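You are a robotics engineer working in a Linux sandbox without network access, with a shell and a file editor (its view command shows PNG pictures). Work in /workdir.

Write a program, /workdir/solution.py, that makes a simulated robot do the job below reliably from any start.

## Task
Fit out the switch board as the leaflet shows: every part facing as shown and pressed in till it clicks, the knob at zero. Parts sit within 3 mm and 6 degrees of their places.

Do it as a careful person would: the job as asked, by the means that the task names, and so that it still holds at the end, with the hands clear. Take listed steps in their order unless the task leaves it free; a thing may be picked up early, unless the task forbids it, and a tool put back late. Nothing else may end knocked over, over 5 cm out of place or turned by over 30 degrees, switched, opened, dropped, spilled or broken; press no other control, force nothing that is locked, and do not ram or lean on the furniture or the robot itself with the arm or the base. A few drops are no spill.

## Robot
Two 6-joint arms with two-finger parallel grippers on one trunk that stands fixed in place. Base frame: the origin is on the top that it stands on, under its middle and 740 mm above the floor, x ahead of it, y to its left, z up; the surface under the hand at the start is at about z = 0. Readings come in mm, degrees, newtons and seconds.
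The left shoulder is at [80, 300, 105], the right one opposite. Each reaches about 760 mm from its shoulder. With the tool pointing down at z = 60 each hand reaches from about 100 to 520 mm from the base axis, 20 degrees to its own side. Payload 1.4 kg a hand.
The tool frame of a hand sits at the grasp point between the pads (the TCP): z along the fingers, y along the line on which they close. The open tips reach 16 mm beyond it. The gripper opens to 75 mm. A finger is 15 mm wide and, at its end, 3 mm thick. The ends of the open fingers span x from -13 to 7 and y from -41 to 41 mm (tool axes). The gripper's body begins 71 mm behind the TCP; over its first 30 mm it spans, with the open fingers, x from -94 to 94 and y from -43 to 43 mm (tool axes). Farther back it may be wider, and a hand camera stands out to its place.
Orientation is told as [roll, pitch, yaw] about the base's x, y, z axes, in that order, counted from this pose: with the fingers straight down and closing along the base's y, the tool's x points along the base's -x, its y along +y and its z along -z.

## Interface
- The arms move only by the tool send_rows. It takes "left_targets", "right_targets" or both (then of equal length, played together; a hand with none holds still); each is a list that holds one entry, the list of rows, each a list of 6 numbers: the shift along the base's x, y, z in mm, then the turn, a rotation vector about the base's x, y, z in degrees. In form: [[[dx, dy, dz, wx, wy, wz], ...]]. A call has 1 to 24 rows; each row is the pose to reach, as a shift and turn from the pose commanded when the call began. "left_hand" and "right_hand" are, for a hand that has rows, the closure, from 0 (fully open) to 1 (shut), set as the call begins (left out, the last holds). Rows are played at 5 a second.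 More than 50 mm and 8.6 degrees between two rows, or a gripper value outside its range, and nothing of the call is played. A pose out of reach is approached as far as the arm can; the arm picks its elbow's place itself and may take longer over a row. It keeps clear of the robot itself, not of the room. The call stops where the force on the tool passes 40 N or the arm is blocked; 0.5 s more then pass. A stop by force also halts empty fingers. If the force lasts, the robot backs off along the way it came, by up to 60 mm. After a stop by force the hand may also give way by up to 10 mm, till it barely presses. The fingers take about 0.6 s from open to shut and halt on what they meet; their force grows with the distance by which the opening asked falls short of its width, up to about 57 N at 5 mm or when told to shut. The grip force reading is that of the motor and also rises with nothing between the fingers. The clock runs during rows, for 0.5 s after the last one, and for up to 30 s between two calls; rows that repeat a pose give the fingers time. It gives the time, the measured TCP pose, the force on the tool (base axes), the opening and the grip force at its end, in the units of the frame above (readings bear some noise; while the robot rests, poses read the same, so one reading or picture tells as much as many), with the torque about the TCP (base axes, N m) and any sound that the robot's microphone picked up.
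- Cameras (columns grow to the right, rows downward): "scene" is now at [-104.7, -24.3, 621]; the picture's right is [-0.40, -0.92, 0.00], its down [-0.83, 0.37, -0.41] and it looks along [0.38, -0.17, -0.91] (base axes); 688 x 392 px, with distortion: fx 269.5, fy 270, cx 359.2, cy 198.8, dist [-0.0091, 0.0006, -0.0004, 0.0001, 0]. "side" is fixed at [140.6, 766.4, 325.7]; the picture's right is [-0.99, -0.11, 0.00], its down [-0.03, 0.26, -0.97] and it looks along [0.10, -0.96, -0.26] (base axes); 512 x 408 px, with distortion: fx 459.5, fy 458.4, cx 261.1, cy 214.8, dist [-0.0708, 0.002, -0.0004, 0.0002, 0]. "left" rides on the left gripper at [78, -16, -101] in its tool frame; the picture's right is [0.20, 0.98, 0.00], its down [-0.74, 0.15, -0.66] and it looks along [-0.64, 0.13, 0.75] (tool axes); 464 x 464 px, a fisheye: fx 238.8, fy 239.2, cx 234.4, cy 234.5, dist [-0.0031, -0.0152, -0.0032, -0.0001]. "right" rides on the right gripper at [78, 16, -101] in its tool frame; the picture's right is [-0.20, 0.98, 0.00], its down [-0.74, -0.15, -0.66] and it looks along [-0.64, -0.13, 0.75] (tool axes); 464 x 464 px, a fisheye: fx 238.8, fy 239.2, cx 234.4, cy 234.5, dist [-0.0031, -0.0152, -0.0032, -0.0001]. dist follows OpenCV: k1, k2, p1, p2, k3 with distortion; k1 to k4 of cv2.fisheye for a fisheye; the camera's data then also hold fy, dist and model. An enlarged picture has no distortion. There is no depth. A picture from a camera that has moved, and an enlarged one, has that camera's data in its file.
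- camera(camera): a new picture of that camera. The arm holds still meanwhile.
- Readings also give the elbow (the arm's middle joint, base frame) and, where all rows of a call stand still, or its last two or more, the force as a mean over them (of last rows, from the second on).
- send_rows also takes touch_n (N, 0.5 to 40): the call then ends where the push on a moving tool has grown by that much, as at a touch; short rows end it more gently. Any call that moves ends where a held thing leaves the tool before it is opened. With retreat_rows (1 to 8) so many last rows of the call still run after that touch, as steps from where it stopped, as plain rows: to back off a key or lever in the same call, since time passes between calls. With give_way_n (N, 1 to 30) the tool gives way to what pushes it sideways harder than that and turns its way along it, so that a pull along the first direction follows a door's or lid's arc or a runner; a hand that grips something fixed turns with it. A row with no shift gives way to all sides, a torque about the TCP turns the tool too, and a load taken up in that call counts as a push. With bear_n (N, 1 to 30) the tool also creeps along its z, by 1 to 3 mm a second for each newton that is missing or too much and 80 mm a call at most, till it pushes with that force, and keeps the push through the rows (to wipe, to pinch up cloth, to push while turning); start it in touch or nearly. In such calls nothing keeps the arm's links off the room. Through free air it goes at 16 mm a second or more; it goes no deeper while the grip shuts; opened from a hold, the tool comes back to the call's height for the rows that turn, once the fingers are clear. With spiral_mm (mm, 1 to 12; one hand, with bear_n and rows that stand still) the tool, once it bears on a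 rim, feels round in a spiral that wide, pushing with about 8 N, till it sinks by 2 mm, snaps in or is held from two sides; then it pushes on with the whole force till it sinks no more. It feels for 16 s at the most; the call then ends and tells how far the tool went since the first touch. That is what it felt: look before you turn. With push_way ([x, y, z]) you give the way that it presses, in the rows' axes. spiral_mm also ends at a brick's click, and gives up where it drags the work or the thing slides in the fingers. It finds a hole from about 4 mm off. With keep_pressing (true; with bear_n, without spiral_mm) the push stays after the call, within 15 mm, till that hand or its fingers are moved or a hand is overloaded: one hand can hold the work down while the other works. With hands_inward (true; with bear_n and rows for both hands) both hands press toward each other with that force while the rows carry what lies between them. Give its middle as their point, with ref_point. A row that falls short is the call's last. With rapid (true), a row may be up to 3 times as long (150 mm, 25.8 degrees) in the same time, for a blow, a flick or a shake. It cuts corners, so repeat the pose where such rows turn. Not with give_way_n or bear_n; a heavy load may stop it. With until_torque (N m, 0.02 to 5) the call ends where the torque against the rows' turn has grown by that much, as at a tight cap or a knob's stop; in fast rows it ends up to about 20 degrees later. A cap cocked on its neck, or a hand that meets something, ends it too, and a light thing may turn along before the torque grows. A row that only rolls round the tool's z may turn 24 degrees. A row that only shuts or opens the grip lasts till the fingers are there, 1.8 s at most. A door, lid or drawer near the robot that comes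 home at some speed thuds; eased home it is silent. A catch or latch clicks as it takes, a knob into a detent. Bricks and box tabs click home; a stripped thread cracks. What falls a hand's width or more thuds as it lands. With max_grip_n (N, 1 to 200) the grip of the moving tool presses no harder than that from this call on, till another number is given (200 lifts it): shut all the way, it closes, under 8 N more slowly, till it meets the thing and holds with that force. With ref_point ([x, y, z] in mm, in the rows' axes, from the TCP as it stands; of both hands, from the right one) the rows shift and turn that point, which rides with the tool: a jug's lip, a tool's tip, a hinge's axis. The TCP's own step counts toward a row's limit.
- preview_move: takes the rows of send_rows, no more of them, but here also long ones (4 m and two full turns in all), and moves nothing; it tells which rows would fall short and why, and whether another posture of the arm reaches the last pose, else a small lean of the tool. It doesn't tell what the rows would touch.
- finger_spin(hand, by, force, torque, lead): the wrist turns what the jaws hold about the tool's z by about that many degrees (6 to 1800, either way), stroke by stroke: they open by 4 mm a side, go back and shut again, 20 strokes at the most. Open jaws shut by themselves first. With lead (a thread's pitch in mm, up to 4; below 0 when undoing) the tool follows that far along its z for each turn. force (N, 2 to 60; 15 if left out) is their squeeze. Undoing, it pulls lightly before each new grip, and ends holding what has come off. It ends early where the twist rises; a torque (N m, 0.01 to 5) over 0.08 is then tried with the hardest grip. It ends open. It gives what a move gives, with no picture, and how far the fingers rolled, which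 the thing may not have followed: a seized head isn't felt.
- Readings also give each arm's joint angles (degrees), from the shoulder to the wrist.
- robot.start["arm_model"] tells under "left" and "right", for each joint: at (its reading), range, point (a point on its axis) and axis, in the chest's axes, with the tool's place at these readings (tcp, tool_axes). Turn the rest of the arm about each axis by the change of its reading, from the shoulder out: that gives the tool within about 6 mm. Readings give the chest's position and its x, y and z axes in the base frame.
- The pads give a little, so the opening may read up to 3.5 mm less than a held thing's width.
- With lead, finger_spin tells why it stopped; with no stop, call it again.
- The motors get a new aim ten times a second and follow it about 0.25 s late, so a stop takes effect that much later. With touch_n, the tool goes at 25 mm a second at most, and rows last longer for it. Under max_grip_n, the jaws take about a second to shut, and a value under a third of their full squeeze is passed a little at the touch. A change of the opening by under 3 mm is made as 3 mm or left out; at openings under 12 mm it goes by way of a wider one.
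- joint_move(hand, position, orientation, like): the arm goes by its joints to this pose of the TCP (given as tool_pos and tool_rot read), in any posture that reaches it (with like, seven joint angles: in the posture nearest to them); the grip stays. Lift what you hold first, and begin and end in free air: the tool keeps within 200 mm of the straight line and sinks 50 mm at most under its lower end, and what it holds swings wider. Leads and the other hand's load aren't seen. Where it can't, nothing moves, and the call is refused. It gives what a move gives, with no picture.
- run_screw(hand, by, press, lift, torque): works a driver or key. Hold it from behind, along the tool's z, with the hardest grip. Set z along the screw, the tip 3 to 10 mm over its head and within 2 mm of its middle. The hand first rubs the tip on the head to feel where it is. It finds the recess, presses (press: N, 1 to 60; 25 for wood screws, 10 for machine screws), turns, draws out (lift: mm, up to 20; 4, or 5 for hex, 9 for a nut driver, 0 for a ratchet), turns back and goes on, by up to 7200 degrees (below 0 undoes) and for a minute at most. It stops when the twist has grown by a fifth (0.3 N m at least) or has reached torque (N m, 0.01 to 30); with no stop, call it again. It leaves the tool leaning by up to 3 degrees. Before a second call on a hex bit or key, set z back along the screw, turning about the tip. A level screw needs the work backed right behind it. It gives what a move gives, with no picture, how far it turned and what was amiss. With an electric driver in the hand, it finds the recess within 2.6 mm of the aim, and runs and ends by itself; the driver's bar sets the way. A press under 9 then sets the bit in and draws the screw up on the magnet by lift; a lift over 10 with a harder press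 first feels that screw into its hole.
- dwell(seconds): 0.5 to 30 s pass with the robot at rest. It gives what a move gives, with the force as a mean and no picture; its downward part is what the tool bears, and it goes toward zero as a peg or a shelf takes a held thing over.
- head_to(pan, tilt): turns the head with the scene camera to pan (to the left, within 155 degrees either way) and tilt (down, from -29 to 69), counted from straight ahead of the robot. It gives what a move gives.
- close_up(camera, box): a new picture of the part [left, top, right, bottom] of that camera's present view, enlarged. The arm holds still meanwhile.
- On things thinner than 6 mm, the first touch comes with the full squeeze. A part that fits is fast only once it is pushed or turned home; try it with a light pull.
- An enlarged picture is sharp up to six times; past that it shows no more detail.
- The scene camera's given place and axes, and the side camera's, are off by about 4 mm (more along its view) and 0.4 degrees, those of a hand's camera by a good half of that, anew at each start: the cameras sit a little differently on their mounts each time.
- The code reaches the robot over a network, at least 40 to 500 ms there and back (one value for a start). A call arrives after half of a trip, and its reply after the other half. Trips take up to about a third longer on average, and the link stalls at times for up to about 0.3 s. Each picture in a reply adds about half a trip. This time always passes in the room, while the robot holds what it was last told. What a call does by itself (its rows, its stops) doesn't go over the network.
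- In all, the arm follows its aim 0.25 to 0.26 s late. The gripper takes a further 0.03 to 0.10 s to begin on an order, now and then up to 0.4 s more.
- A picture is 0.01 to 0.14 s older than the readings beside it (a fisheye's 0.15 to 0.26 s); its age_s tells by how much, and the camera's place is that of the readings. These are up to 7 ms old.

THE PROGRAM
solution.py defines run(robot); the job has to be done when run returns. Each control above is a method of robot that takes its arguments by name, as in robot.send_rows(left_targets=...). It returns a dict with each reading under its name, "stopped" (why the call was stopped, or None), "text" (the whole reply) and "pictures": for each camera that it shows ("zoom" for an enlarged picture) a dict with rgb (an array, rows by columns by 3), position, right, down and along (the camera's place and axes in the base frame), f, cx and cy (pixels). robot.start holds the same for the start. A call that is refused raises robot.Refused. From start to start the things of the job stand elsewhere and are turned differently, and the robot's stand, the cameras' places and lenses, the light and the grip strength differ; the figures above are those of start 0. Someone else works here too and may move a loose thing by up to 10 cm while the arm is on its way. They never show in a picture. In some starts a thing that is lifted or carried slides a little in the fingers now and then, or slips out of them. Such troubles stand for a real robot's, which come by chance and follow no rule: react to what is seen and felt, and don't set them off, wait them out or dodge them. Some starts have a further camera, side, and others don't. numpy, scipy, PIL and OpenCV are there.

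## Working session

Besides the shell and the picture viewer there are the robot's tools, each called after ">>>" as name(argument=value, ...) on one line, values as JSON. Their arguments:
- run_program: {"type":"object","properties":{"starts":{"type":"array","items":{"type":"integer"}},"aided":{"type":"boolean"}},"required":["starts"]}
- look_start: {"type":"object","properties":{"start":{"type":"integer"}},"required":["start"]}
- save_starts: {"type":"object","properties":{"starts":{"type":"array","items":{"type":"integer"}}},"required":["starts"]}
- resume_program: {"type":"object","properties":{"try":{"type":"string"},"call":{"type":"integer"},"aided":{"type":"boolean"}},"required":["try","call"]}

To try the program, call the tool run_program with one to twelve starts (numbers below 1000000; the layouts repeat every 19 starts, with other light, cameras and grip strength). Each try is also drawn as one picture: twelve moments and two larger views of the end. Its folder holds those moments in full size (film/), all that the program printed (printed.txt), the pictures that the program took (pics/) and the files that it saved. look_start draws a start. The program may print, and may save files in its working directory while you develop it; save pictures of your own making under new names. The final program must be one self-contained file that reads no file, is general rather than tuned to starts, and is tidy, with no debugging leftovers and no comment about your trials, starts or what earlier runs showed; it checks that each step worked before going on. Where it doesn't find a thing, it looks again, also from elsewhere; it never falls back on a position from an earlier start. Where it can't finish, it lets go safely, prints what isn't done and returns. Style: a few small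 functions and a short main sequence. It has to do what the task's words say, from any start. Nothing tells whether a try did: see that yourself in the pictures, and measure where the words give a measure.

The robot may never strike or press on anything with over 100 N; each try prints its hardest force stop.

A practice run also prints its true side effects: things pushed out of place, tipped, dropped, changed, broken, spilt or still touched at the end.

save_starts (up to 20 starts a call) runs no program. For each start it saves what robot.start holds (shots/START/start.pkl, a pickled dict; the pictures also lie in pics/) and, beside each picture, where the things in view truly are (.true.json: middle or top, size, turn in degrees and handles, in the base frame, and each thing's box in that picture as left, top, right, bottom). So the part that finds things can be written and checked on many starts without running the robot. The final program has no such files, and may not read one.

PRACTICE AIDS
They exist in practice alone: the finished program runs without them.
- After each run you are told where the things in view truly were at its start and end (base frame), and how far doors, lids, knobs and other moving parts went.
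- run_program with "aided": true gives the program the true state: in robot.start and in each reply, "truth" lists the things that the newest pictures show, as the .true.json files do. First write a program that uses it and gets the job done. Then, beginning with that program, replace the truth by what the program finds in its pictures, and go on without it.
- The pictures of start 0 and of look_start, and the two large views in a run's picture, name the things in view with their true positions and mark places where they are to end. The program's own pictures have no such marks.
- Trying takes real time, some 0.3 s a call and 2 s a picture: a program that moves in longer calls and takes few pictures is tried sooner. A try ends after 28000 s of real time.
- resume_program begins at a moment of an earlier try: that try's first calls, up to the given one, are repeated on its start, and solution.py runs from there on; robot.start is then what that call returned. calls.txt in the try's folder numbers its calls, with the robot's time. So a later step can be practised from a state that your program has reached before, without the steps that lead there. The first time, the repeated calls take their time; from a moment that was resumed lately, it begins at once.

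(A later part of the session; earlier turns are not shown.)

```bash
cd /workdir && cat src/50_hand.py src/60_job.py
```

```text
# ---------------------------------------------------------------- hands

CRUISE = 108.0
STIFFNESS = np.radians([85, 85, 85, 5.7, 5.7, 5.7]) * 1000


def slack(mm, degrees):
    return np.array([mm] * 3 + [degrees] * 3, float)


def at_height(T, z):
    return shift(z=z - T[2, 3]) @ T


class Mishap(Exception):
    """A step that didn't work."""


class Lost(Mishap):
    """A thing isn't where it was last seen."""


class Hand:
    """An arm with its gripper and camera. Poses are true ones; sightings tell how the readings differ from them.

    A joint trails its aim by bias + drag when it moves up and by bias - drag when it moves down."""

    def __init__(self, robot, side):
        self.robot, self.side = robot, side
        self.chain = Chain(robot.start["arm_model"][side], robot.start["chest position"])
        self.bias, self.drag = np.array([0, -0.3, 0.23, -0.2, -0.12, 0.1]), np.array([0.43, 1.3, 1.05, 0.95, 1.0, 0.9])
        self.reading, self.sightings, self.weights, self.travelled = read_pose(robot.start, side), [], [], 0.0
        self.held, self.grip, self.grasped, self.clicks, self.parked = None, None, 0.0, 0, False
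        self.note(robot.start)
        self.aim = self.q
        self.lens = View(robot.start["pictures"][side])
        self.lens.T = nominal = inv(self.reading) @ self.lens.T
        fingers = self.parts()[:2]
        locate_camera(self.lens, fingers, fingers, slack(2, 0.2))
        fit(self.lens, slack(2, 0.2), {t: FIXED for t in fingers}, anchors={self.lens: nominal})

    def parts(self):
        return [Thing("finger", shift(y=self.width / 2)), Thing("thumb", shift(y=-self.width / 2)), Thing("palm", np.eye(4))]

    def note(self, reply):
        was, self.reading = self.reading, read_pose(reply, self.side)
        self.travelled += norm(step_to(was, self.reading) * LEVER)
        self.q = self.chain.inverse(self.reading, np.array(reply[self.side + "_joint angles"])[JOINTS], 0)[0]
        self.width, self.force = reply[self.side + "_width"], np.array(reply[self.side + "_wrist_force"])
        self.clicks += any(word in reply.get("text", "") for word in ("snap", "click"))

    def _traits(self, reading):
        q = self.chain.inverse(reading, self.q)[0]
        return q, self.chain.forward(q, True)[1], self.travelled

    @staticmethod
    def _covariance(a, b):
        near = np.exp(-0.5 * np.sum(((a[0] - b[0]) / [50, 35, 35, 35, 40, 90]) ** 2))
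        recent = np.exp(-abs(a[2] - b[2]) / 150 - 0.5 * np.sum(((a[0] - b[0]) / 25) ** 2))
        return a[1] @ b[1].T + np.diag(slack(16, 1) * (1 + 0.5 * near + 0.08 * recent))

    def sighted(self, T):
        """Notes the present true pose. Of past sightings the latest are kept, and one for each posture."""
        here = self._traits(self.reading)
        older = [s for s in self.sightings[:-4] if all(np.abs(s[0][0] - later[0][0]).max() > 6 for later in self.sightings[-4:])]
        past = self.sightings = older[-30:] + self.sightings[-4:] + [(here, step_to(self.reading, T))]
        K = np.block([[self._covariance(a, b) for b, _ in past] for a, _ in past]) + np.diag(np.tile(slack(0.02, 0.002), len(past)))
        self.weights = np.linalg.solve(K, np.concatenate([e for _, e in past])).reshape(-1, 6)

    def error(self, reading):
        """The step from a read pose to the true one, by a Gaussian process over the sightings."""
        here = self._traits(reading)
        return sum((self._covariance(here, b) @ w for (b, _), w in zip(self.sightings, self.weights)), np.zeros(6))

    @property
    def T(self):
        return moved(self.reading, self.error(self.reading))

    def as_read(self, T):
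        reading = T
        for _ in range(3):
            reading = moved(reading, step_to(moved(reading, self.error(reading)), T))
        return reading

    def send(self, aims, width=None, **options):
        """Plays joint aims; False if the robot stopped short."""
        rows, last, self.parked = [], self.aim, False
        for aim in np.clip(aims, self.chain.range[:, 0] + 1, self.chain.range[:, 1] - 1):
            n = parts_of(step_to(self.chain.forward(last), self.chain.forward(aim)), 44, 7.5)
            rows += [last + (aim - last) * (i + 1) / n for i in range(n)]
            last = aim
        if width is not None:
            options[self.side + "_hand"] = float(np.clip(1 - width / 75, 0, 1))
        for i in range(0, len(rows), 24):
            origin = self.chain.forward(self.aim)
            options[self.side + "_targets"] = [[step_to(origin, self.chain.forward(q)).round(3).tolist() for q in rows[i:i + 24]]]
            reply = self.robot.send_rows(**options)
            self.note(reply)
            self.aim = rows[i:i + 24][-1]
            short = reply["stopped"] or "out of reach" in reply["text"]
            if short or "bear_n" in options:
                self.relax()
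            if self.held and self.width < self.grasped - 5:
                self.held.T, lost, self.held = self.T @ self.grip, self.held, None
                raise Lost(f"the {lost.kind} slipped out of the fingers")
            if short:
                return False
        return True

    def relax(self):
        """Sets the robot's aim to where the arm is, which ends any push and makes the aim known again."""
        self.aim = self.q
        roll, pitch, yaw = Rotation.from_matrix((self.reading @ DOWN)[:3, :3]).as_euler("xyz", degrees=True)
        with suppress(self.robot.Refused):
            self.note(self.robot.joint_move(hand=self.side, position=self.reading[:3, 3].tolist(), orientation=[roll, pitch, yaw],
                                            like=np.insert(self.q, 2, 0).tolist()))

    def follow(self, joints, width=None):
        """Leads the joints through these angles, aiming past each by what its friction holds back."""
        joints = np.array([self.q, *joints])
        way = np.sign(np.gradient(joints, axis=0)) * (np.ptp(joints, axis=0) > 0.2)
        aims = joints + self.bias + way * self.drag
        if not self.send([*aims, aims[-1]], width):
            raise Mishap(f"the {self.side} arm was stopped on its way")

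    def move(self, *targets, pace=40.0, width=None):
        """Moves the tool along straight lines, pace mm at a time."""
        joints, start = [self.q], self.reading
        for target in map(self.as_read, targets):
            step = step_to(start, target)
            n = parts_of(step, pace, 7)
            for i in range(n):
                joints.append(self.chain.inverse(moved(start, step * (i + 1) / n), joints[-1])[0])
            start = target
        self.follow(joints[1:], width)

    def rise(self):
        if self.T[2, 3] < CRUISE - 8:
            self.move(at_height(self.T, CRUISE), pace=15)

    def travel(self, T, width=None):
        """Goes up, and then by the joints to above a pose."""
        self.rise()
        if self.T[2, 3] < CRUISE - 25:
            raise Mishap(f"the {self.side} hand doesn't come up")
        start, end = self.q, self.chain.inverse(self.as_read(at_height(T, max(CRUISE, T[2, 3]))))[0]
        floor = min(self.reading[2, 3], self.chain.forward(end)[2, 3])
        joints = np.linspace(start, end, int(np.abs((end - start) / [6, 6, 6, 8, 8, 9]).max()) + 2)[1:]
        self.follow([self.chain.inverse(at_height(U, max(floor, U[2, 3])), q)[0] for q in joints for U in [self.chain.forward(q)]], width)

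    def park(self):
        if not self.parked:
            way = 1 if self.side == "left" else -1
            self.travel(pose((210, 490 * way, 170), 20 * way) @ DOWN)
            self.parked = True

    def reaches(self, T, bend=0):
        """Whether the tool gets to a pose and to above it, with room for a run-up and the elbow bent by that much."""
        q, miss = self.chain.inverse(self.as_read(T), margin=6)
        if miss < 0.5:
            q, miss = self.chain.inverse(self.as_read(shift(z=45) @ T), q, margin=5)
        return miss < 0.5 and q[ELBOW] > bend

    def stays_clear(self, poses):
        """Whether the robot lets the tool go to each of these poses in turn, and a little way round them."""
        path, q = [], self.aim
        for T in map(self.as_read, poses):
            was, q = q, self.chain.inverse(at_height(T, CRUISE))[0]
            path += [self.chain.forward(between) for between in np.linspace(was, q, 6)[1:]]
            path += [shift(x, y, 8) @ T for x, y in ((12, 0), (0, 12), (-12, 0), (0, -12))] + [self.chain.forward(q)]
        rows = [step_to(self.chain.forward(self.aim), T).round(2).tolist() for T in path]
        return "would meet" not in self.robot.preview_move(**{self.side + "_targets": [rows]})["text"]

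    def settle(self, T):
        """Comes to a pose with a short run-up of every joint, from above and in the sense in which the tool sinks."""
        q, miss = self.chain.inverse(self.as_read(T), self.q)
        if miss > 6:
            raise Mishap(f"the {self.side} hand doesn't reach that far")
        sinking = np.linalg.solve(self.chain.forward(q, True)[1], [0, 0, -1, 0, 0, 0])
        way = np.r_[1, np.sign(sinking[1:4]), 1, 1]
        aim = q + self.bias + way * self.drag
        run_up = way * (2 * self.drag + np.r_[1, np.clip(np.abs(sinking[1:4]) * 12, 1, 2.5), 1.3, 1.3])
        if not self.send([aim - k * run_up for k in (1, 1, 1, 0.6, 0.4, 0.2, 0, 0)]):
            raise Mishap(f"the {self.side} arm was stopped on its way")
        short = np.clip(q - self.q, -1, 1)
        self.bias, self.drag = self.bias + 0.35 * short, self.drag + 0.15 * way * short

    def push(self, T, point, newtons):
        """Aims so that this point of the tool, stopped at pose T, bears straight down with about that force."""
        q = self.chain.inverse(self.as_read(T), self.q)[0]
        force = np.array([0, 0, -newtons])
        J = self.chain.forward(q, True)[1]
        give = (np.degrees(J[:3].T @ force) + J[3:].T @ np.cross(T[:3, :3] @ point, force)) / STIFFNESS
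        aim = q + self.bias + give + np.clip(give, -self.drag, self.drag)
        return self.send([self.aim + (aim - self.aim) * k for k in (0.25, 0.5, 0.75, 1, 1, 1)])

    def jaws(self, width):
        self.send([self.aim] * 4, width)

    def picture(self, centre=None, half=80):
        """A view through the hand's camera, enlarged about a point of the tool if one is given; posed in the tool's axes."""
        if centre is None:
            view = View(self.robot.camera(camera=self.side)["pictures"][self.side])
        else:
            u, v = self.lens.project(centre)
            view = View(self.robot.close_up(camera=self.side, box=[u - half, v - half, u + half, v + half])["pictures"]["zoom"])
        view.T = self.lens.T
        riders = self.parts() + ([Thing(self.held.kind, self.grip)] if self.held else [])
        view.riders = [Thing(t.kind, inv(view.T) @ t.T) for t in riders]
        return view


# ---------------------------------------------------------------- seeing with a hand

ON_THE_TABLE = np.array([1.0, 1.0, 0.2, 0.1, 0.1, 1.5])
PAD, TIP = np.array([-2.5, 0, 10]), np.array([2.0, 0, 16])
ROUND = ("carrier", "knob")


def look(hand, things, target=None):
    """Finds the hand's true pose, and refines those of the things, from a picture."""
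    view, things = hand.picture(), [t for t in things if t is not hand.held]
    view.T = guess = hand.T @ view.T
    room = slack(5, 2) if hand.sightings else slack(8, 3)
    match = locate_camera(view, things, things, room)
    before = [t.T for t in things]
    fit(view, room, {t: ON_THE_TABLE for t in things}, anchors={view: guess})
    for thing, T in zip(things, before):
        thing.T = thing.T if thing.match > 0.35 else T
    if target and target.match < 0.55:
        other = target.placed(target.T)
        rest = [t for t in things if t is not target]
        locate_thing(view, other, rest, np.array([6, 6, 0.1, 0.02, 0.02, 0.02]))
        fit(view, FIXED, {other: LEVEL}, rest)
        if other.match > max(0.5, target.match):
            target.T, target.match = other.T, other.match
    if match > 0.3:
        hand.sighted(view.T @ inv(hand.lens.T))
    return view


def squared(kind, grip):
    """A held part's pose in the tool as flat pads leave it: midway between them and square to them."""
    across = grip[1, :3] * [1, 1, 0] if kind in ROUND else np.round(grip[1, :3])
    square = moved(grip, np.r_[0, 0, 0, np.degrees(np.cross(grip[:3, :3] @ unit(across), [0, 1, 0]))])
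    square[1, 3] = 0
    return square


def examine(hand, things):
    """Finds from a close view how the held part sits in the fingers, and refines the hand's pose."""
    view, things = hand.picture(None if hand.held.kind == "cover" else np.array([0, 0, 18])), [t for t in things if t is not hand.held]
    around = [t.placed(inv(hand.T) @ t.T) for t in things]
    view.riders, guesses = view.riders[:-1], []
    for swing in (0, 10, -10, 20, -20):
        part = Thing(hand.held.kind, shift(*PAD) @ pose(pitch=swing) @ shift(*-PAD) @ hand.grip)
        locate_thing(view, part, around, slack(3, 1))
        fit(view, FIXED, {part: np.array([4, 0.7, 4, 1, 5, 1])}, around, (6, 5, 4, 3, 2, 2), {part: squared(part.kind, part.T)})
        guesses.append(part)
        if part.match > 0.55:
            break
    part = max(guesses, key=lambda t: t.match)
    hand.grip = part.T
    view.riders[3:] = [Thing(part.kind, inv(view.T) @ part.T)]
    view.T = hand.T @ view.T
    fit(view, slack(0.5, 0.2), {t: FIXED for t in things}, reaches=(4, 3, 2, 2))
    hand.sighted(view.T @ inv(hand.lens.T))
    return view, part


def tool_at(T, point, turn, tilt):
    """The tool's pose with a point of its own at the origin of T, leaning by tilt toward its camera."""
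    return T @ pose((0, 0, 0), turn, -tilt) @ DOWN @ shift(*-point)
```

```bash
cd /workdir && cat src/10_geom.py src/20_models.py src/40_kin.py
```

```text
"""Fits out a modular switch board with two arms, guided by the head camera and the hand cameras."""
from collections import Counter, namedtuple
from contextlib import suppress
from itertools import chain, product

import cv2
import numpy as np
from scipy.spatial import ConvexHull
from scipy.spatial.transform import Rotation


# ---------------------------------------------------------------- poses

def pose(xyz=(0, 0, 0), yaw=0.0, pitch=0.0, roll=0.0):
    T = np.eye(4)
    T[:3, :3] = Rotation.from_euler("xyz", [roll, pitch, yaw], degrees=True).as_matrix()
    T[:3, 3] = xyz
    return T


def shift(x=0.0, y=0.0, z=0.0):
    return pose((x, y, z))


def inv(T):
    return np.linalg.inv(T)


def carry(T, points):
    return np.asarray(points, float) @ T[:3, :3].T + T[:3, 3]


def moved(T, step):
    """T shifted (mm) and turned about its own origin (degrees), both along the outer frame's axes."""
    U = T.copy()
    U[:3, 3] += step[:3]
    U[:3, :3] = Rotation.from_rotvec(step[3:], degrees=True).as_matrix() @ T[:3, :3]
    return U


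def step_to(T, U):
    """The step for which moved(T, step) is U."""
    return np.r_[U[:3, 3] - T[:3, 3], Rotation.from_matrix(U[:3, :3] @ T[:3, :3].T).as_rotvec(degrees=True)]


def parts_of(step, mm, degrees):
    """Into how many parts a step is to be cut so that none is longer than this."""
    return int(max(norm(step[:3]) / mm, norm(step[3:]) / degrees)) + 1


def yaw_of(T):
    return np.degrees(np.arctan2(T[1, 0], T[0, 0]))


def lean_of(T):
    return np.degrees(np.arccos(np.clip(T[2, 2], -1, 1)))


def unit(v):
    return v / np.maximum(np.linalg.norm(v, axis=-1, keepdims=True), 1e-9)


def norm(v):
    return float(np.linalg.norm(v))


# ---------------------------------------------------------------- shapes
# A thing's frame: x along the rows, y toward the board's upper edge, z out of its face, origin under its foot.
# A tint is the direction in RGB in which a piece differs from what surrounds it; ANY is any contrast.

LIGHT, DARK, ANY = (0.4, 0.5, 0.77), (-0.58, -0.58, -0.58), (0, 0, 0)
REDDER, YELLOWER, GREENER = (0.85, -0.35, -0.4), (0.65, 0.5, -0.57), (-0.6, -0.3, -0.74)
BLUER, PURPLER, BRASS = (0.1, 0.5, 0.86), ANY, ANY


def oblong(w, l, x=0.0, y=0.0):
    return np.array([[-w, -l], [w, -l], [w, l], [-w, l]]) / 2 + [x, y]


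def disc(d, x=0.0, y=0.0, n=24):
    a = np.arange(n) * 2 * np.pi / n
    return np.c_[np.cos(a), np.sin(a)] * d / 2 + [x, y]


def stack(*layers):
    """The corners of a convex body, given as (outline, height) layers."""
    return np.vstack([np.c_[outline, np.full(len(outline), z)] for outline, z in layers])


def block(outline, z0, z1, bevel=0.0):
    inner = outline - bevel * (np.sign(outline - outline.mean(0)) if len(outline) == 4 else unit(outline - outline.mean(0)))
    return stack((outline, z0), (outline, z1 - bevel), (inner, z1))


def ball(width, height, n):
    return stack(*[(disc(width * np.cos(a), n=4 * n), height / 2 * np.sin(a)) for a in np.linspace(-np.pi / 2, np.pi / 2, 2 * n + 1)])


class Shape:
    """Convex bodies and flat marks, kept as points along their edges and as half spaces that hide things."""

    def __init__(self, spacing=1.5):
        self.spacing, self.rows, self.bodies = spacing, [], []

    def _edge(self, a, b, n1, n2, inside, tint):
        length = norm(b - a)
        n = max(1, int(length / self.spacing))
        if length > 0.7:
            self.rows += [np.r_[a + (b - a) * (i + 0.5) / n, (b - a) / length, n1, n2, inside, tint] for i in range(n)]

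    def body(self, corners, tint=None):
        hull = ConvexHull(corners)
        self.bodies.append((np.unique(hull.equations.round(5), axis=0), corners))
        for i, j in ([] if tint is None else np.argwhere(hull.neighbors > np.arange(len(hull.neighbors))[:, None])):
            n1, n2 = hull.equations[i, :3], hull.equations[hull.neighbors[i, j], :3]
            if n1 @ n2 < 0.9999:
                self._edge(*corners[np.delete(hull.simplices[i], j)], n1, n2, corners.mean(0), tint)
        return self

    def mark(self, outline, z, tint, T=np.eye(4)):
        corners = carry(T, stack((outline, z)))
        for a, b in zip(corners, np.roll(corners, 1, 0)):
            self._edge(a, b, T[:3, 2], -T[:3, 2], corners.mean(0), tint)
        return self

    def done(self):
        """Drops the edges along which two bodies join."""
        rows = np.array(self.rows).reshape(-1, 6, 3)
        for a, b in ((2, 3), (3, 2)):
            for planes, _ in self.bodies:
                probes = rows[:, 0] + 0.3 * rows[:, a] - 0.1 * rows[:, b]
                rows = rows[np.any(probes @ planes[:, :3].T + planes[:, 3] > 0, 1) | (np.sum(rows[:, a] * rows[:, b], 1) < -0.999)]
        self.rows = rows
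        return self

    @property
    def height(self):
        return max(corners[:, 2].max() for _, corners in self.bodies)

    @property
    def radius(self):
        return np.linalg.norm(self.rows[:, 0, :2], axis=1).max()

    @property
    def half_size(self):
        return np.abs(self.rows[:, 0, :2]).max(0)

    def joined(self, other, T):
        """This shape with another fixed to it at pose T."""
        both, rows = Shape(), other.rows @ T[:3, :3].T
        rows[:, [0, 4]] += T[:3, 3]
        rows[:, 5] = other.rows[:, 5]
        both.rows = np.concatenate([self.rows, rows])
        both.bodies = self.bodies + [(planes @ inv(T), carry(T, corners)) for planes, corners in other.bodies]
        return both


G = dict(bc=1.58, bh=3.3, bw=19.35, bl=40.14, pw=21.68, pl=44.25, pz=24.63, bev=0.05, rw=18.5, rl=38.57, rz=36.04, ra=5.57, mw=12.46, ml=4.52, my=14.29, lw=13.43, ll=23.37, lz=36.32, fh=9.64, eh=8.04, ey=10.98, sh=6.24, sx=9.49, sy=-11.01, gx=-13.75, gy=19.36, gw=12.14, gl=4.06, sp=6.98, xw=200.0, xl=150.0, xz=35.09, sw=20.56, sl=40.9, pitch=22.5, row=34.0, ly=65.95, lbw=60.31, lbl=11.5, cw=136.95, cl=46.64, kd=26.69, kt=26.87, kz=5.62, kb=1.44, kmw=3.15, kml=11.0, kmy=6.77, fd=16.91, fz=13.98, fb=0.91, nw=40.03, nl=41.88, nz0=13.79, nz1=33.32, nb=4.08, nd=32.22, nh=14.71, npe=7.0, np=4.66, npc=0.05, nph=0.69, fp=8.01, fpc=0.74, fph=0.8, cW=220.0, cL=170.39, cb=0.2, cz=7.41, tw=246, tl=256, tr=11.5, tz=17, tb=2, ndb=31.91, bw2=41.81, pw2=44.27)
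PITCH, ROW, BOX_TOP, SHOULDER, FACE = 22.5, 34.0, 38.0, 25.0, 33.0


def module(wide, tint):
    w, l, c = G['bw2'] if wide else G['bw'], G['bl'], G['bc']
    s = Shape().body(stack((oblong(w - 2 * c, l - 2 * c), 0), (oblong(w, l), G['bh']), (oblong(w, l), G['pz'])), ANY)
    return s.body(block(oblong(G['pw2'] if wide else G['pw'], G['pl']), G['pz'], FACE, G['bev']), tint)


def rocker(tint, mark_tint):
    T = pose((0, 0, G['rz']), roll=G['ra'])
    s = module(False, tint).body(carry(T, block(oblong(G['rw'], G['rl']), -5, 0, 0.3)), tint)
    return s.mark(oblong(G['mw'], G['ml'], 0, G['my']), 0.1, mark_tint, T)


def finger(side):
    """One finger in the tool's axes, with its pad at y = 0."""
    layers = [(np.array([[back, inner], [front, inner], [front, outer], [back, outer]]) * [1, side], z) for z, back, front, inner, outer in [
        (16, -4, 5.7, 0.3, 2.7), (14.5, -7.7, 5.9, 0.3, 3.3), (-11, -29.4, 5.8, 1, 7.9), (-28, -45.5, 6.1, 2.4, 14.6), (-52, -95, 8, 2, 25), (-62, -95, 8, 2, 25)]]
    s = Shape(1.0).body(stack(*layers[:3]), DARK).body(stack(*layers[2:4]), DARK).body(stack(*layers[3:5])).body(stack(*layers[4:]))
    s.rows = [row for row in s.rows if abs(row[5]) > 0.1 or row[2] > 15]
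    return s


def make_shapes():
    box = Shape(2.5).body(block(oblong(G['xw'], G['xl']), G['xz'], BOX_TOP), DARK).body(block(oblong(203, 153), 0, 35))
    box.mark(oblong(G['xw'], G['xl']), G['xz'], DARK).mark(oblong(G['lbw'], G['lbl'], 0, G['ly']), BOX_TOP, YELLOWER)
    for x, y, wide in [(-2.5, 1, 0), (-1.5, 1, 0), (-.5, 1, 0), (.5, 1, 0), (2, 1, 1), (-2.5, -1, 0), (-1.5, -1, 0), (-.5, -1, 0), (1, -1, 1), (2.5, -1, 0)]:
        box.mark(oblong(G['sw'] + wide * G['pitch'], G['sl'], x * G['pitch'], y * G['row']), BOX_TOP, ANY)
    socket = module(True, LIGHT).mark(disc(G['eh'], 0, G['ey']), FACE, DARK)
    for x in (-1, 1):
        socket.mark(disc(G['sh'], x * G['sx'], G['sy']), FACE, DARK)
    regulator = module(True, BLUER).mark(oblong(G['gw'], G['gl'], G['gx'], G['gy']), FACE, REDDER)
    regulator.body(block(disc(G['sp'], n=12), FACE, 43, 0.5), DARK)
    core = block(oblong(G['nw'] - 2 * G['nb'], G['nl'] - 2 * G['nb']), G['nz0'] + G['nb'], G['nz1'] - G['nb'])
    lamp = Shape().body((core[:, None] + ball(2 * G['nb'], 2 * G['nb'], 3)).reshape(-1, 3), PURPLER)
    lamp.body(ball(G['nd'], 2 * G['nh'], 6) + [0, 0, 51 - G['nh']], LIGHT).mark(disc(G['ndb'], n=32), G['nz1'], LIGHT)
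    for d, x, y in [(G['npe'], 0, 11), (G['np'], -9.5, -11), (G['np'], 9.5, -11)]:
        lamp.body(stack((disc(d - 2 * G['npc'], x, y, 12), 0), (disc(d, x, y, 12), G['nph']), (disc(d, x, y, 12), G['nz0'])), BRASS)
    carrier = Shape().body(block(disc(G['fd']), G['fz'], 30, G['fb']), ANY)
    carrier.body(stack((disc(G['fp'] - 2 * G['fpc'], n=16), 0), (disc(G['fp'], n=16), G['fph']), (disc(G['fp'], n=16), G['fz'])), BRASS)
    knob = Shape().body(block(disc(G['kd']), 0, G['kz']), ANY).body(block(disc(G['kt']), G['kz'], 17, G['kb']), ANY)
    knob.mark(oblong(G['kmw'], G['kml'], 0, G['kmy']), 17, LIGHT)
    cover, cw, cl, W, L = Shape(2.5), G['cw'], G['cl'], G['cW'], G['cL'] / 2
    for w, l, x, y in [(W, 2 * ROW - cl, 0, 0)] + [p for k in (-1, 1) for p in [
            (W, L - ROW - cl / 2, 0, k * (L + ROW + cl / 2) / 2), ((W - cw) / 2, cl, k * (W + cw) / 4, ROW), ((W - cw) / 2, cl, k * (W + cw) / 4, -ROW)]]:
        cover.body(block(oblong(w, l, x, y), 0, G['cz']), ANY)
    rims = [((oblong(G['tw'] - 2 * G['tr'], G['tl'] - 2 * G['tr'])[:, None] + disc(2 * r, n=16)).reshape(-1, 2), z) for r, z in ((G['tr'] - G['tb'], 0), (G['tr'], G['tz']))]
    tray = Shape(4).body(stack(*rims), (-0.85, -0.5, 0))
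    tray.bodies = []
    shapes = dict(cover=cover, tray=tray,
        box=box, switch=rocker(LIGHT, (0, -0.7, -0.7)), geyser=rocker(REDDER, (0, 0.7, 0.7)), socket=socket, regulator=regulator,
        pilot=module(False, LIGHT).body(block(oblong(G['lw'], G['ll']), FACE, G['lz'], 0.5), GREENER),
        fuse=module(False, YELLOWER).mark(disc(G['fh']), FACE, DARK), lamp=lamp, knob=knob, palm=Shape().body(block(oblong(112, 90, -39), -140, -60)), finger=finger(1), thumb=finger(-1),
        carrier=carrier)
    return {kind: shape.done() for kind, shape in shapes.items()}


SHAPES = make_shapes()


class Thing:
    def __init__(self, kind, T, own=None):
        self.kind, self.T, self.own, self.match, self.seen = kind, T, own, 0.0, 0

    def placed(self, T):
        return Thing(self.kind, T, self.own)

    @property
    def shape(self):
        return self.own or SHAPES[self.kind]

    def gap(self, points):
        """How far the nearest of these points lies outside this thing, seen from above."""
        return np.linalg.norm(np.maximum(np.abs(carry(inv(self.T), points)[..., :2]) - self.shape.half_size, 0), axis=-1).min()


# ---------------------------------------------------------------- kinematics

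DOWN = np.diag([-1.0, 1, -1, 1])
JOINTS = [0, 1, 3, 4, 5, 6]
LEVER = np.array([1, 1, 1, 3.5, 3.5, 3.5])
ELBOW, LEAST_BEND = 2, 23.0


class Chain:
    """An arm's six joints, in degrees. The elbow is kept bent, since a stretched arm doesn't follow its aim."""

    def __init__(self, model, chest):
        self.q0, self.range = np.array(model["at"])[JOINTS], np.array(model["range"])[JOINTS]
        self.range[ELBOW, 0] = LEAST_BEND
        self.points, self.axes = np.array(model["point"])[JOINTS] + chest, unit(np.array(model["axis"])[JOINTS])
        self.tool = shift(*np.add(model["tcp"], chest))
        self.tool[:3, :3] = Rotation.from_matrix(np.array(model["tool_axes"]).T).as_matrix()

    def forward(self, q, slopes=False):
        T, axes, points = np.eye(4), [], []
        for R, axis, point in zip(Rotation.from_rotvec(self.axes * (q - self.q0)[:, None], degrees=True).as_matrix(), self.axes, self.points):
            axes.append(T[:3, :3] @ axis)
            points.append(carry(T, point))
            T = T @ np.r_[np.c_[R, point - R @ point], [[0, 0, 0, 1]]]
        T = T @ self.tool
        return (T, np.c_[np.radians(np.cross(axes, T[:3, 3] - points)), axes].T) if slopes else T

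    def inverse(self, target, q=None, margin=3.0):
        """The joint angles nearest to a tool pose, and by how much they miss it."""
        q, (low, high) = self.q0 if q is None else q, (self.range + [margin, -margin]).T
        for _ in range(40):
            T, J = self.forward(q, True)
            miss, J, free = step_to(T, target) * LEVER, J * LEVER[:, None], np.ones(6, bool)
            for _ in range(3):
                step = np.linalg.solve((J * free).T @ (J * free) + 0.01 * np.eye(6), (J * free).T @ miss)
                free &= np.where(step < 0, q > low, q < high)
            was, q = q, np.clip(q + step * min(1, 25 / max(np.abs(step).max(), 1e-9)), low, high)
            if np.abs(q - was).max() < 0.003:
                break
        return q, norm(miss)


def read_pose(reply, side):
    roll, pitch, yaw = reply[side + "_tool_rot"]
    return pose(reply[side + "_tool_pos"], yaw, pitch, roll) @ DOWN
```

```bash
cd /workdir && cat src/30_fit.py src/35_find.py; cat build.sh summ.sh; cat exp/trace.py
```

```text
# ---------------------------------------------------------------- pictures and edge fitting

class View:
    """A picture with its camera; T is the camera's pose in the world and is refined by fit().

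    riders are the things that move with the camera, in its own axes."""

    def __init__(self, picture):
        self.data, self.rgb = picture, np.asarray(picture["rgb"])
        self.smooth = cv2.GaussianBlur(self.rgb.astype(np.float32), (0, 0), 0.7)
        self.T = np.eye(4)
        self.T[:3, :3] = Rotation.from_matrix(np.array([picture[k] for k in ("right", "down", "along")]).T).as_matrix()
        self.T[:3, 3] = picture["position"]
        self.fisheye = picture.get("model") == "fisheye"
        self.riders = []

    def project(self, points):
        d, (x, y, z) = self.data, np.moveaxis(carry(inv(self.T), points), -1, 0)
        if self.fisheye:
            r = np.hypot(x, y) + 1e-9
            a = np.minimum(np.arctan2(r, z), 1.35)
            scale = a * np.polyval(list(d["dist"])[::-1] + [1], a * a) / r
            x, y = x * scale, y * scale
        else:
            k1, k2, p1, p2, _ = d.get("dist", np.zeros(5))
            x, y = x / np.maximum(z, 1), y / np.maximum(z, 1)
            r2 = np.minimum(x * x + y * y, 4)
            scale = 1 + k1 * r2 + k2 * r2 * r2
            x, y = x * scale + 2 * p1 * x * y + p2 * (r2 + 2 * x * x), y * scale + 2 * p2 * x * y + p1 * (r2 + 2 * y * y)
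        return np.stack([d["cx"] + d["f"] * x, d["cy"] + d.get("fy", d["f"]) * y], -1)

    def holds(self, uv, margin=4):
        h, w = self.rgb.shape[:2]
        ok = (uv[..., 0] > margin) & (uv[..., 0] < w - margin) & (uv[..., 1] > margin) & (uv[..., 1] < h - margin)
        return ok & (np.linalg.norm(uv - [self.data["cx"], self.data["cy"]], axis=-1) < 0.52 * w if self.fisheye else True)

    def colours(self, uv, image=None):
        flat = uv.reshape(len(uv), -1, 2).astype(np.float32)
        found = cv2.remap(self.smooth if image is None else image, flat, None, cv2.INTER_LINEAR, borderMode=cv2.BORDER_REPLICATE)
        return found.reshape(uv.shape[:-1] + (-1,))


def hidden(points, eye, things, margin=-0.15):
    """Which points lie behind a body of one of the things, seen from eye."""
    out = np.zeros(len(points), bool)
    for thing in things:
        p, e = carry(inv(thing.T), points), carry(inv(thing.T), eye)
        rays = unit(p - e)
        for planes, corners in thing.shape.bodies:
            centre = corners.mean(0)
            near = np.flatnonzero(~out & (np.linalg.norm(np.cross(rays, centre - e), axis=1) < np.linalg.norm(corners - centre, axis=1).max() + 2))
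            height, slope = p[near] @ planes[:, :3].T + planes[:, 3] - margin, (e - p[near]) @ planes[:, :3].T
            t = -height / np.where(np.abs(slope) < 1e-9, 1e-9, slope)
            enter, leave = np.where(slope < 0, t, 0).max(1, initial=0), np.where(slope >= 0, t, 1).min(1, initial=1)
            out[near] = enter < leave
    return out


def outline(view, thing, others):
    """The rows of a thing's shape that lie on a visible outline."""
    rows, eye = thing.shape.rows, carry(inv(thing.T), view.T[:3, 3])
    ray = eye - rows[:, 0]
    rows = rows[(np.sum(ray * rows[:, 2], 1) > 0) != (np.sum(ray * rows[:, 3], 1) > 0)]
    rows = rows[view.holds(view.project(carry(thing.T, rows[:, 0])))]
    rows = rows[~hidden(carry(inv(view.T) @ thing.T, rows[:, 0]), np.zeros(3), view.riders, 1.0)]
    return rows[~hidden(carry(thing.T, rows[:, 0]), view.T[:3, 3], [thing] + [o for o in others if o is not thing])]


def trace(view, T, rows):
    """World points, their pixels, the inward normals there, and pixels along the normal per mm of world shift."""
    points = carry(T, rows[:, 0])
    uv = view.project(points)
    slopes = np.stack([view.project(points + 0.1 * axis) - uv for axis in np.eye(3)], -1) * 10
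    along = unit(np.einsum("nij,nj->ni", slopes, rows[:, 1] @ T[:3, :3].T))
    normal = along[:, ::-1] * [1, -1]
    normal *= np.where(np.einsum("ni,nij,nj->n", normal, slopes, carry(T, rows[:, 4]) - points) < 0, -1, 1)[:, None]
    return points, uv, normal, np.einsum("ni,nij->nj", normal, slopes)


def contrast(change, tint):
    """How much a colour change across an edge looks like that edge."""
    signed = np.sum(change * tint, -1)
    return np.where(np.any(tint != 0, -1), np.maximum(signed, 0), 0.8 * np.linalg.norm(change, axis=-1))


def find_edges(view, uv, normal, tint, reach):
    """For each point, the offset along its normal to the likeliest edge within reach, and that edge's weight."""
    s = np.arange(-reach - 1.5, reach + 1.6, 0.5)
    line = uv[:, None] + s[None, :, None] * normal[:, None]
    along = (normal[:, ::-1] * [1, -1])[:, None]
    profile = sum(view.colours(line + k * along) for k in (-1.3, 0, 1.3)) / 3
    strength = contrast(profile[:, 4:] - profile[:, :-4], tint[:, None])
    relative = strength / (profile[:, 2:-2].mean(-1) + 25)
    peak = (strength[:, 1:-1] >= strength[:, :-2]) & (strength[:, 1:-1] > strength[:, 2:])
    worth = peak * relative[:, 1:-1] ** 2 / (relative[:, 1:-1] ** 2 + 0.12 ** 2)
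    best, n = np.argmax(worth * np.exp(-0.5 * (s[3:-3] / (0.7 * reach)) ** 2), 1), np.arange(len(uv))
    a, b, c = strength[n, best], strength[n, best + 1], strength[n, best + 2]
    return s[3:-3][best] + 0.25 * np.clip((a - c) / np.minimum(a - 2 * b + c, -1e-6), -1, 1), worth[n, best]


def fit(view, slack, free, others=(), reaches=(5, 4, 3, 2, 1.5, 1.5), anchors=None):
    """Refines the camera's pose and those of the free things so that their outlines lie on the picture's edges.

    slack is how far the camera may be off and free maps each thing to its own: 6 numbers in mm and degrees."""
    things = list(free)
    everything = things + [o for o in others if o not in free]
    start = [(anchors or {}).get(t, t.T).copy() for t in [view] + things]
    prior = 1 / np.concatenate([slack] + [free[t] for t in things]) ** 2
    for turn, reach in enumerate(reaches):
        if turn % 2 == 0:
            rows = [outline(view, t, everything) for t in things]
        blocks, found = [], []
        for k, t in enumerate(things):
            t.seen, t.match = len(rows[k]), 0.0
            if t.seen:
                points, uv, normal, slope = trace(view, t.T, rows[k])
                offset, weight = find_edges(view, uv, normal, rows[k][:, 5], reach)
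                J = np.zeros((len(uv), len(prior)))
                J[:, :6] = -np.c_[slope, np.radians(np.cross(points - view.T[:3, 3], slope))]
                J[:, 6 * k + 6:6 * k + 12] = np.c_[slope, np.radians(np.cross(points - t.T[:3, 3], slope))]
                blocks.append(J)
                found.append(np.c_[offset, weight])
                t.match = float(np.mean(weight * np.exp(-0.5 * (offset / 1.0) ** 2)))
        if not blocks:
            return
        J, (offset, weight) = np.vstack(blocks), np.vstack(found).T
        back = np.concatenate([step_to(now, was) for now, was in zip([view.T] + [t.T for t in things], start)])
        step = np.zeros(len(prior))
        for scale in np.array([0.8, 0.5, 0.35, 0.3]) * reach:
            w = weight / (1 + ((offset - J @ step) / scale) ** 2) ** 2 / (0.4 * reach) ** 2
            step = np.linalg.solve(J.T @ (J * w[:, None]) + np.diag(prior), J.T @ (w * offset) + prior * back)
        view.T = moved(view.T, step[:6])
        for k, t in enumerate(things):
            t.T = moved(t.T, step[6 * k + 6:6 * k + 12])


def total_match(things):
    return sum(t.match * t.seen for t in things) / max(sum(t.seen for t in things), 1)


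def likely_steps(view, things, others, slack):
    """The steps of the camera, within slack, that bring the things' outlines best onto edges, patch by patch."""
    parts = [(t, outline(view, t, others)) for t in things]
    parts = [(*trace(view, t.T, rows)[:3], rows[:, 5], np.full(len(rows), k)) for k, (t, rows) in enumerate(parts) if len(rows)]
    if not parts:
        return []
    points, uv, normal, tint, owner = (np.concatenate(p)[::1 + sum(map(len, p)) // 700] for p in zip(*parts))
    patch = np.unique(np.c_[owner, uv // 70], axis=0, return_inverse=True)[1].ravel()
    member = (patch == np.arange(patch.max() + 1)[:, None]).astype(np.float32)
    centres = member @ points / member.sum(1)[:, None]
    slopes = np.stack([view.project(carry(view.T @ inv(moved(view.T, 0.1 * e)), centres)) - view.project(centres) for e in np.eye(6)], -1) * 10
    pace = np.clip(2.5 * np.median(np.linalg.norm(slopes * slack, axis=2)) / 18, 1.0, 4.0)
    soft = np.log(cv2.GaussianBlur(view.smooth, (0, 0), 0.6 * pace) + 25)
    spots = uv[:, None] + pace * np.stack(np.meshgrid(*[np.arange(-18, 19)] * 2), -1).reshape(1, -1, 2)
    strength = contrast(view.colours(spots + pace * normal[:, None], soft) - view.colours(spots - pace * normal[:, None], soft), tint[:, None])
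    maps = (member @ (strength / (strength + 0.25))).reshape(-1, 37, 37) / member.sum(1)[:, None, None]
    maps = (maps - maps.mean((1, 2), keepdims=True)).clip(0) ** 2 * member.sum(1)[:, None, None] / len(uv)
    rng = np.random.default_rng(0)
    swarms = rng.normal(size=(4, 2000, 6)) * np.array([0.5, 1, 1, 1.3])[:, None, None]
    for blur in (2.0, 1.5, 1.0, 0.7, 0.5, 0.5):
        table = np.pad([cv2.GaussianBlur(m, (0, 0), blur) for m in maps], [(0, 0), (1, 1), (1, 1)])
        u, v = np.rint(np.einsum("pij,snj->isnp", slopes * slack / pace, swarms) + 19).astype(int).clip(0, 38)
        score = np.log(table[np.arange(len(maps)), v, u].sum(-1) + 1e-9) - 0.02 * np.sum(swarms ** 2, -1)
        best = np.take_along_axis(swarms, np.argsort(-score)[:, :30, None], 1)
        a, b, c = (best[:, rng.integers(30, size=1000)] for _ in range(3))
        swarms = np.concatenate([best, a + 0.5 * (b - c) + 0.05 * blur * rng.normal(size=a.shape)], 1)
    return best[:, 0] * slack


FIXED = np.full(6, 1e-3)


def locate_camera(view, things, others, slack):
    """Finds the camera's pose from things whose places are known; returns how well they match."""
    start, best, tried = view.T.copy(), (-1.0, view.T.copy()), []
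    for step in [np.zeros(6), *likely_steps(view, things, others, slack)]:
        if all(np.abs((step - other) / slack).max() > 0.3 for other in tried):
            tried.append(step)
            view.T = moved(start, step)
            fit(view, slack, {t: FIXED for t in things}, others, (5, 4, 3, 2), {view: start})
            best = max(best, (total_match(things), view.T.copy()), key=lambda b: b[0])
    view.T = best[1]
    return best[0]


def locate_thing(view, thing, others, slack):
    """Finds a thing near its supposed place, by the step of the camera that would make it match."""
    camera = view.T
    locate_camera(view, [thing], others, slack)
    thing.T, view.T = camera @ inv(view.T) @ thing.T, camera


# ---------------------------------------------------------------- finding things by their colours

PAINTS = dict(table=(180, 165, 137), blue=(57, 76, 93), white=(232, 235, 235), sky=(181, 210, 230), red=(208, 72, 69),
              orange=(190, 98, 80), pink=(190, 122, 118), yellow=(216, 197, 91), green=(58, 173, 87), purple=(126, 91, 161),
              black=(56, 58, 61), hole=(90, 90, 88), tan=(197, 175, 121))

# The height of a thing's face above its foot, and the patches of paint on that face, each painted over those before.
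FACES = dict(
    box=(38, [("black", oblong(200, 150)), (None, oblong(140, 116)), ("yellow", oblong(56, 8, 0, 66))]),
    board=(46, [("tan", oblong(220, 170)), (None, oblong(140, 116)), ("white", oblong(86, 36, -22, 34)), ("red", oblong(16, 36, -11, -34))]),
    tray=(12, [("blue", oblong(246, 256)), (None, oblong(218, 228))]),
    cover=(8, [("tan", oblong(220, 170)), ("blue", oblong(134, 44, 0, 34)), ("blue", oblong(134, 44, 0, -34))]),
    switch=(37.4, [("white", oblong(20, 42)), ("orange", oblong(10, 2, 0, 14.2))]),
    geyser=(37.4, [("red", oblong(20, 42)), ("white", oblong(10, 2, 0, 14.2))]),
    pilot=(35, [("white", oblong(20, 42)), ("green", oblong(12, 22))]),
    fuse=(33, [("yellow", oblong(20, 42)), (None, disc(10))]),
    socket=(33, [("white", oblong(43, 43)), ("hole", disc(5, 0, 11)), ("hole", disc(3.5, -9.5, -11)), ("hole", disc(3.5, 9.5, -11))]),
    regulator=(33, [("sky", oblong(43, 43)), (None, disc(16)), ("pink", oblong(10, 2, -13.8, 19.3))]),
    lamp=(35, [("purple", oblong(39, 41)), (None, disc(36)), ("white", disc(16))]),
    carrier=(29, [("black", disc(15))]),
    knob=(17, [("black", disc(25)), ("white", oblong(1, 9, 0, 7))]))
FEET = dict(box=0, tray=0, cover=24, carrier=6, lamp=6)
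FURNISHINGS, IN_HOLDERS = ["box", "tray", "tray"], ("carrier", "lamp")
PERIODS = dict(tray=180, pilot=180, fuse=180, cover=180, lamp=90, carrier=90)
LEVEL = np.array([6, 6, 0.05, 0.02, 0.02, 5])


def likeness(rgb, paint, tolerance=1.0):
    """How much colours look like a paint, from 0 to 1; shade counts for less than hue."""
    wanted = np.log(np.add(PAINTS[paint], 10))
    off = np.log(rgb + 10) - wanted
    shade = off.mean(-1)
    hue = np.linalg.norm(off - shade[..., None], axis=-1) / (0.08 + 0.2 * norm(wanted - wanted.mean()))
    return np.exp(-0.5 * (hue ** 2 + (shade / 0.4) ** 2) / tolerance ** 2).astype(np.float32)


def from_above(view, z, pace):
    """The points of the level z that a view shows, and their colours as they would be in a standard light."""
    points = np.stack(np.broadcast_arrays(np.arange(0, 800, pace), np.arange(-750, 750, pace)[:, None], z), -1)
    uv = view.project(points)
    shown = view.holds(uv) & (carry(inv(view.T), points)[..., 2] > 20)
    part = np.ix_(shown.any(1), shown.any(0))
    rgb = view.colours(uv[part]) * shown[part][..., None]
    for tolerance, share in ((2.5, 45), (0.8, 70), (0.7, 70)):
        bare = rgb[::3, ::3][likeness(rgb[::3, ::3], "table", tolerance) > 0.6]
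        rgb *= PAINTS["table"] / np.percentile(bare, share, axis=0) if len(bare) else 1
    return points[part], rgb


def masks(patches, T, size, pace):
    """The paint of each patch, with the cells that it covers in a grid when the face lies at pose T."""
    labels = np.zeros(size, np.uint8)
    for k, (_, outline) in enumerate(patches):
        cv2.fillConvexPoly(labels, np.rint(carry(T, stack((outline, 0)))[:, :2] * 16 / pace).astype(np.int32), k + 1, shift=4)
    return [(paint, labels == k + 1) for k, (paint, _) in enumerate(patches) if paint]


def sightings(view, model, face, count):
    """Things like the model, at its height, that a view shows; each comes with how well its edges and paints agree."""
    (height, patches), foot = FACES[face], model.T[2, 3]
    paint, rim = patches[0]
    radius = np.linalg.norm(rim, axis=1).max()
    pace = max(1.5, radius / 40)
    points, rgb = from_above(view, foot + height, pace)
    maps = {p: likeness(rgb, p, 1.1 if p == paint else 1.6) for p, _ in patches if p}
    halo = [(paint, rim + 6 * pace * unit(rim)), (None, rim + 2 * pace * unit(rim))]
    n, yaws, scores = int(radius / pace) + 7, range(0, PERIODS.get(face, 360), 10 if pace < 2 else 4), []
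    for yaw in yaws:
        around, body, *marks = [cv2.filter2D(maps[p], -1, np.float32(cells) / cells.sum(), borderType=cv2.BORDER_CONSTANT)
                                for p, cells in masks(halo + patches, pose((n * pace, n * pace, 0), yaw), (2 * n + 1,) * 2, pace)]
        scores.append((body - around) * (0.1 + np.mean(marks, 0) if marks else 1))
    best, turn = np.max(scores, 0), np.argmax(scores, 0)
    for _ in range(count):
        cell = np.unravel_index(best.argmax(), best.shape)
        if best[cell] < 0.02:
            return
        best[np.linalg.norm(points - points[cell], axis=-1) < 0.7 * radius] = -1
        thing = model.placed(pose((*points[cell][:2], foot), yaws[turn[cell]]))
        fit(view, FIXED, {thing: LEVEL}, reaches=(7, 6, 5, 4, 3, 2, 1.5, 1.5))
        painted = [np.percentile(likeness(rgb[cells], p, 1.6), 65) if cells.any() else 0
                   for p, cells in masks(patches, shift(*-points[0, 0]) @ thing.T, rgb.shape[:2], pace)]
        shown = view.holds(view.project(carry(thing.T, thing.shape.rows[:, 0]))).mean()
        yield thing.match * min(painted) * shown ** 2, thing


def select(seen, wanted):
    """The best of the sightings that can all be true, as many of each kind as are wanted."""
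    def clash(a, b):
        return (a.kind == "tray") == (b.kind == "tray") and any(p.gap(q.T[:3, 3]) < 0.8 * q.shape.half_size.min() for p, q in ((a, b), (b, a)))
    found = []
    for score, thing, _ in sorted(seen, key=lambda s: (s[1].kind not in FURNISHINGS, -s[0])):
        upheld = thing.kind not in IN_HOLDERS or tray_under(thing, found)
        if score > (0.3 if thing.kind == "tray" else 0.42) and upheld and not any(clash(thing, other) for other in found):
            found += [thing] * (sum(other.kind == thing.kind for other in found) < wanted.count(thing.kind))
    return found


def tray_under(thing, things):
    return next((t for t in things if t.kind == "tray" and t.gap(thing.T[:3, 3]) == 0), None)


def upright(thing, things, up, eye):
    """A part's pose on what it stands on; of the turns that look alike, the one nearest to up is taken."""
    tray, yaw, period = tray_under(thing, things), yaw_of(thing.T), PERIODS.get(thing.kind, 360)
    if thing.kind == "carrier":
        yaw = yaw_of(tray.T)
    foot = thing.T[:3, 3]
    if not tray:
        foot = foot - (foot - eye) * foot[2] / (foot - eye)[2]
    return pose(foot, up + (yaw - up + period / 2) % period - period / 2)


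#!/bin/bash
# usage: build.sh [extra files]
cd /workdir; cat src/*.py > core.py; cat core.py "$@" > solution.py; python3 -m py_compile solution.py
#!/bin/bash
for d in runs/$1_start*; do echo "== ${d#runs/}: $(grep -E 'MISHAP|>>|clicks 0|NOT CLEAR|Not done|All parts|END|Error|relax' $d/printed.txt | grep -v 'heard: snap' | cut -c1-${2:-110} | sed 's/^ *//' | uniq -c | sed 's/^ *//; s/^1 //' | head -${3:-12} | tr '\n' '|')"; done
import pickle
np.set_printoptions(precision=2,suppress=True,linewidth=190)
SHOTS=[]; OWN={}
def _th(things): 
    return [(t.kind,t.T,t.own and OWN.setdefault(id(t.own),(t.own,dict(rows=t.own.rows,bodies=t.own.bodies)))[1]) for t in things]
def _jpg(d):
    return dict(d,rgb=cv2.imencode('.jpg',np.asarray(d['rgb']),[cv2.IMWRITE_JPEG_QUALITY,95,cv2.IMWRITE_JPEG_SAMPLING_FACTOR,cv2.IMWRITE_JPEG_SAMPLING_FACTOR_444])[1])
_look,_examine,_select=look,examine,select
def look(hand,things,*a,**k):
    T0=hand.T; v=_look(hand,things,*a,**k); things=[t for t in things if t is not hand.held]
    print('    #%d look'%len(SHOTS),round(total_match(things),2),step_to(T0,hand.T))
    SHOTS.append(('look',_jpg(v.data),v.T,_th(things),[(t.kind,t.T) for t in v.riders],None)); return v
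def examine(hand,things,*a,**k):
    T0,g0=hand.T,hand.grip; v,p=_examine(hand,things,*a,**k); things=[t for t in things if t is not hand.held]
    print('    #%d examine'%len(SHOTS),round(p.match,2),step_to(g0,hand.grip),'cam',step_to(T0,hand.T)[:3],'sq',step_to(squared(p.kind,hand.grip),hand.grip)[[1,3,5]])
    SHOTS.append(('exam',_jpg(v.data),v.T,_th(things),[(t.kind,t.T) for t in v.riders[:3]],(p.kind,v.T@inv(hand.lens.T)@p.T))); return v,p
def select(seen,wanted):
    f=_select(seen,wanted); print('  SELECT',' '.join('%s:%.2f'%(t.kind[:3],s) for s,t,_ in seen if t in f),'| missing',list(Counter(wanted)-Counter(t.kind for t in f)),
      '| rest',sorted([(round(float(s),2),t.kind) for s,t,_ in seen if all(norm(t.T[:2,3]-o.T[:2,3])>12 for o in f)])[::-1][:3]); return f
_note=Hand.note
def note(self,r):
    _note(self,r); Hand.t=r.get('t',0)
    for l in r.get('text','').split('\n'):
        if l and not l.startswith(('left_','right_','t:','chest','head pan','left joints','right joints','stops so far')): print('   >>',r['t'],l)
Hand.note=note
def _wrap(cls,name,before=None,after=None):
    f=getattr(cls,name)
    def g(self,*a,**k):
        if before: before(self,*a,**k)
        r=f(self,*a,**k)
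        if after: after(self,r,*a,**k)
        return r
    setattr(cls,name,g)
import sys
_wrap(Job,'miss',after=lambda s,r,h,g,t: print('   %s'%sys._getframe(2).f_code.co_name,r,t and (t.kind,round(t.match,2),t.seen)))
_wrap(Job,'fit_part',lambda s,*a: print('PART',*a,'t',Hand.t))
_wrap(Job,'pick',lambda s,p,h,hold: print('  pick',h.side,round(lean_of(hold@DOWN)),round(yaw_of(hold)),p.T[:3,3],'opening',s.opening(p,hold)))
_wrap(Job,'set_down',lambda s,h,T: print('  relay',T[:2,3]))
_wrap(Job,'press',lambda s,*a: s.clicks or print('  press'))
_wrap(Job,'lies_in',after=lambda s,r,h,p,seat: print('   lies',r,step_to(s.box.T@seat,p.T)))
_wrap(Job,'bear_down',after=lambda s,r,h,T,p: print('   clicks',r,h.side,round(lean_of(T@DOWN)),h.force))
_wrap(Job,'survey',after=lambda s,r: print('  SURVEY',Hand.t,' '.join('%s(%.0f,%.0f,%.0f;%.0f)'%(t.kind[:3],*t.T[:3,3],yaw_of(t.T)) for t in s.things)))
_wrap(Hand,'push',after=lambda s,r,T,p,n: n and print('   push',n,r,step_to(s.T,T)[:3],s.force))
_wrap(Hand,'jaws',after=lambda s,r,w: w==0 and s.width>1 and print('   width',s.width))
_wrap(Hand,'stays_clear',after=lambda s,r,p: r or print('  NOT CLEAR',s.side))
_wrap(Hand,'relax',lambda s: print('   relax',s.force))
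_init=Mishap.__init__
def _mi(self,*a): _init(self,*a); print('MISHAP',Hand.t,*a)
Mishap.__init__=_mi
_run=run
def run(robot):
    try: _run(robot)
    finally:
        pickle.dump(SHOTS,open('shots.pkl','wb')); print('END',Hand.t); print(' '*3300+'.')
```

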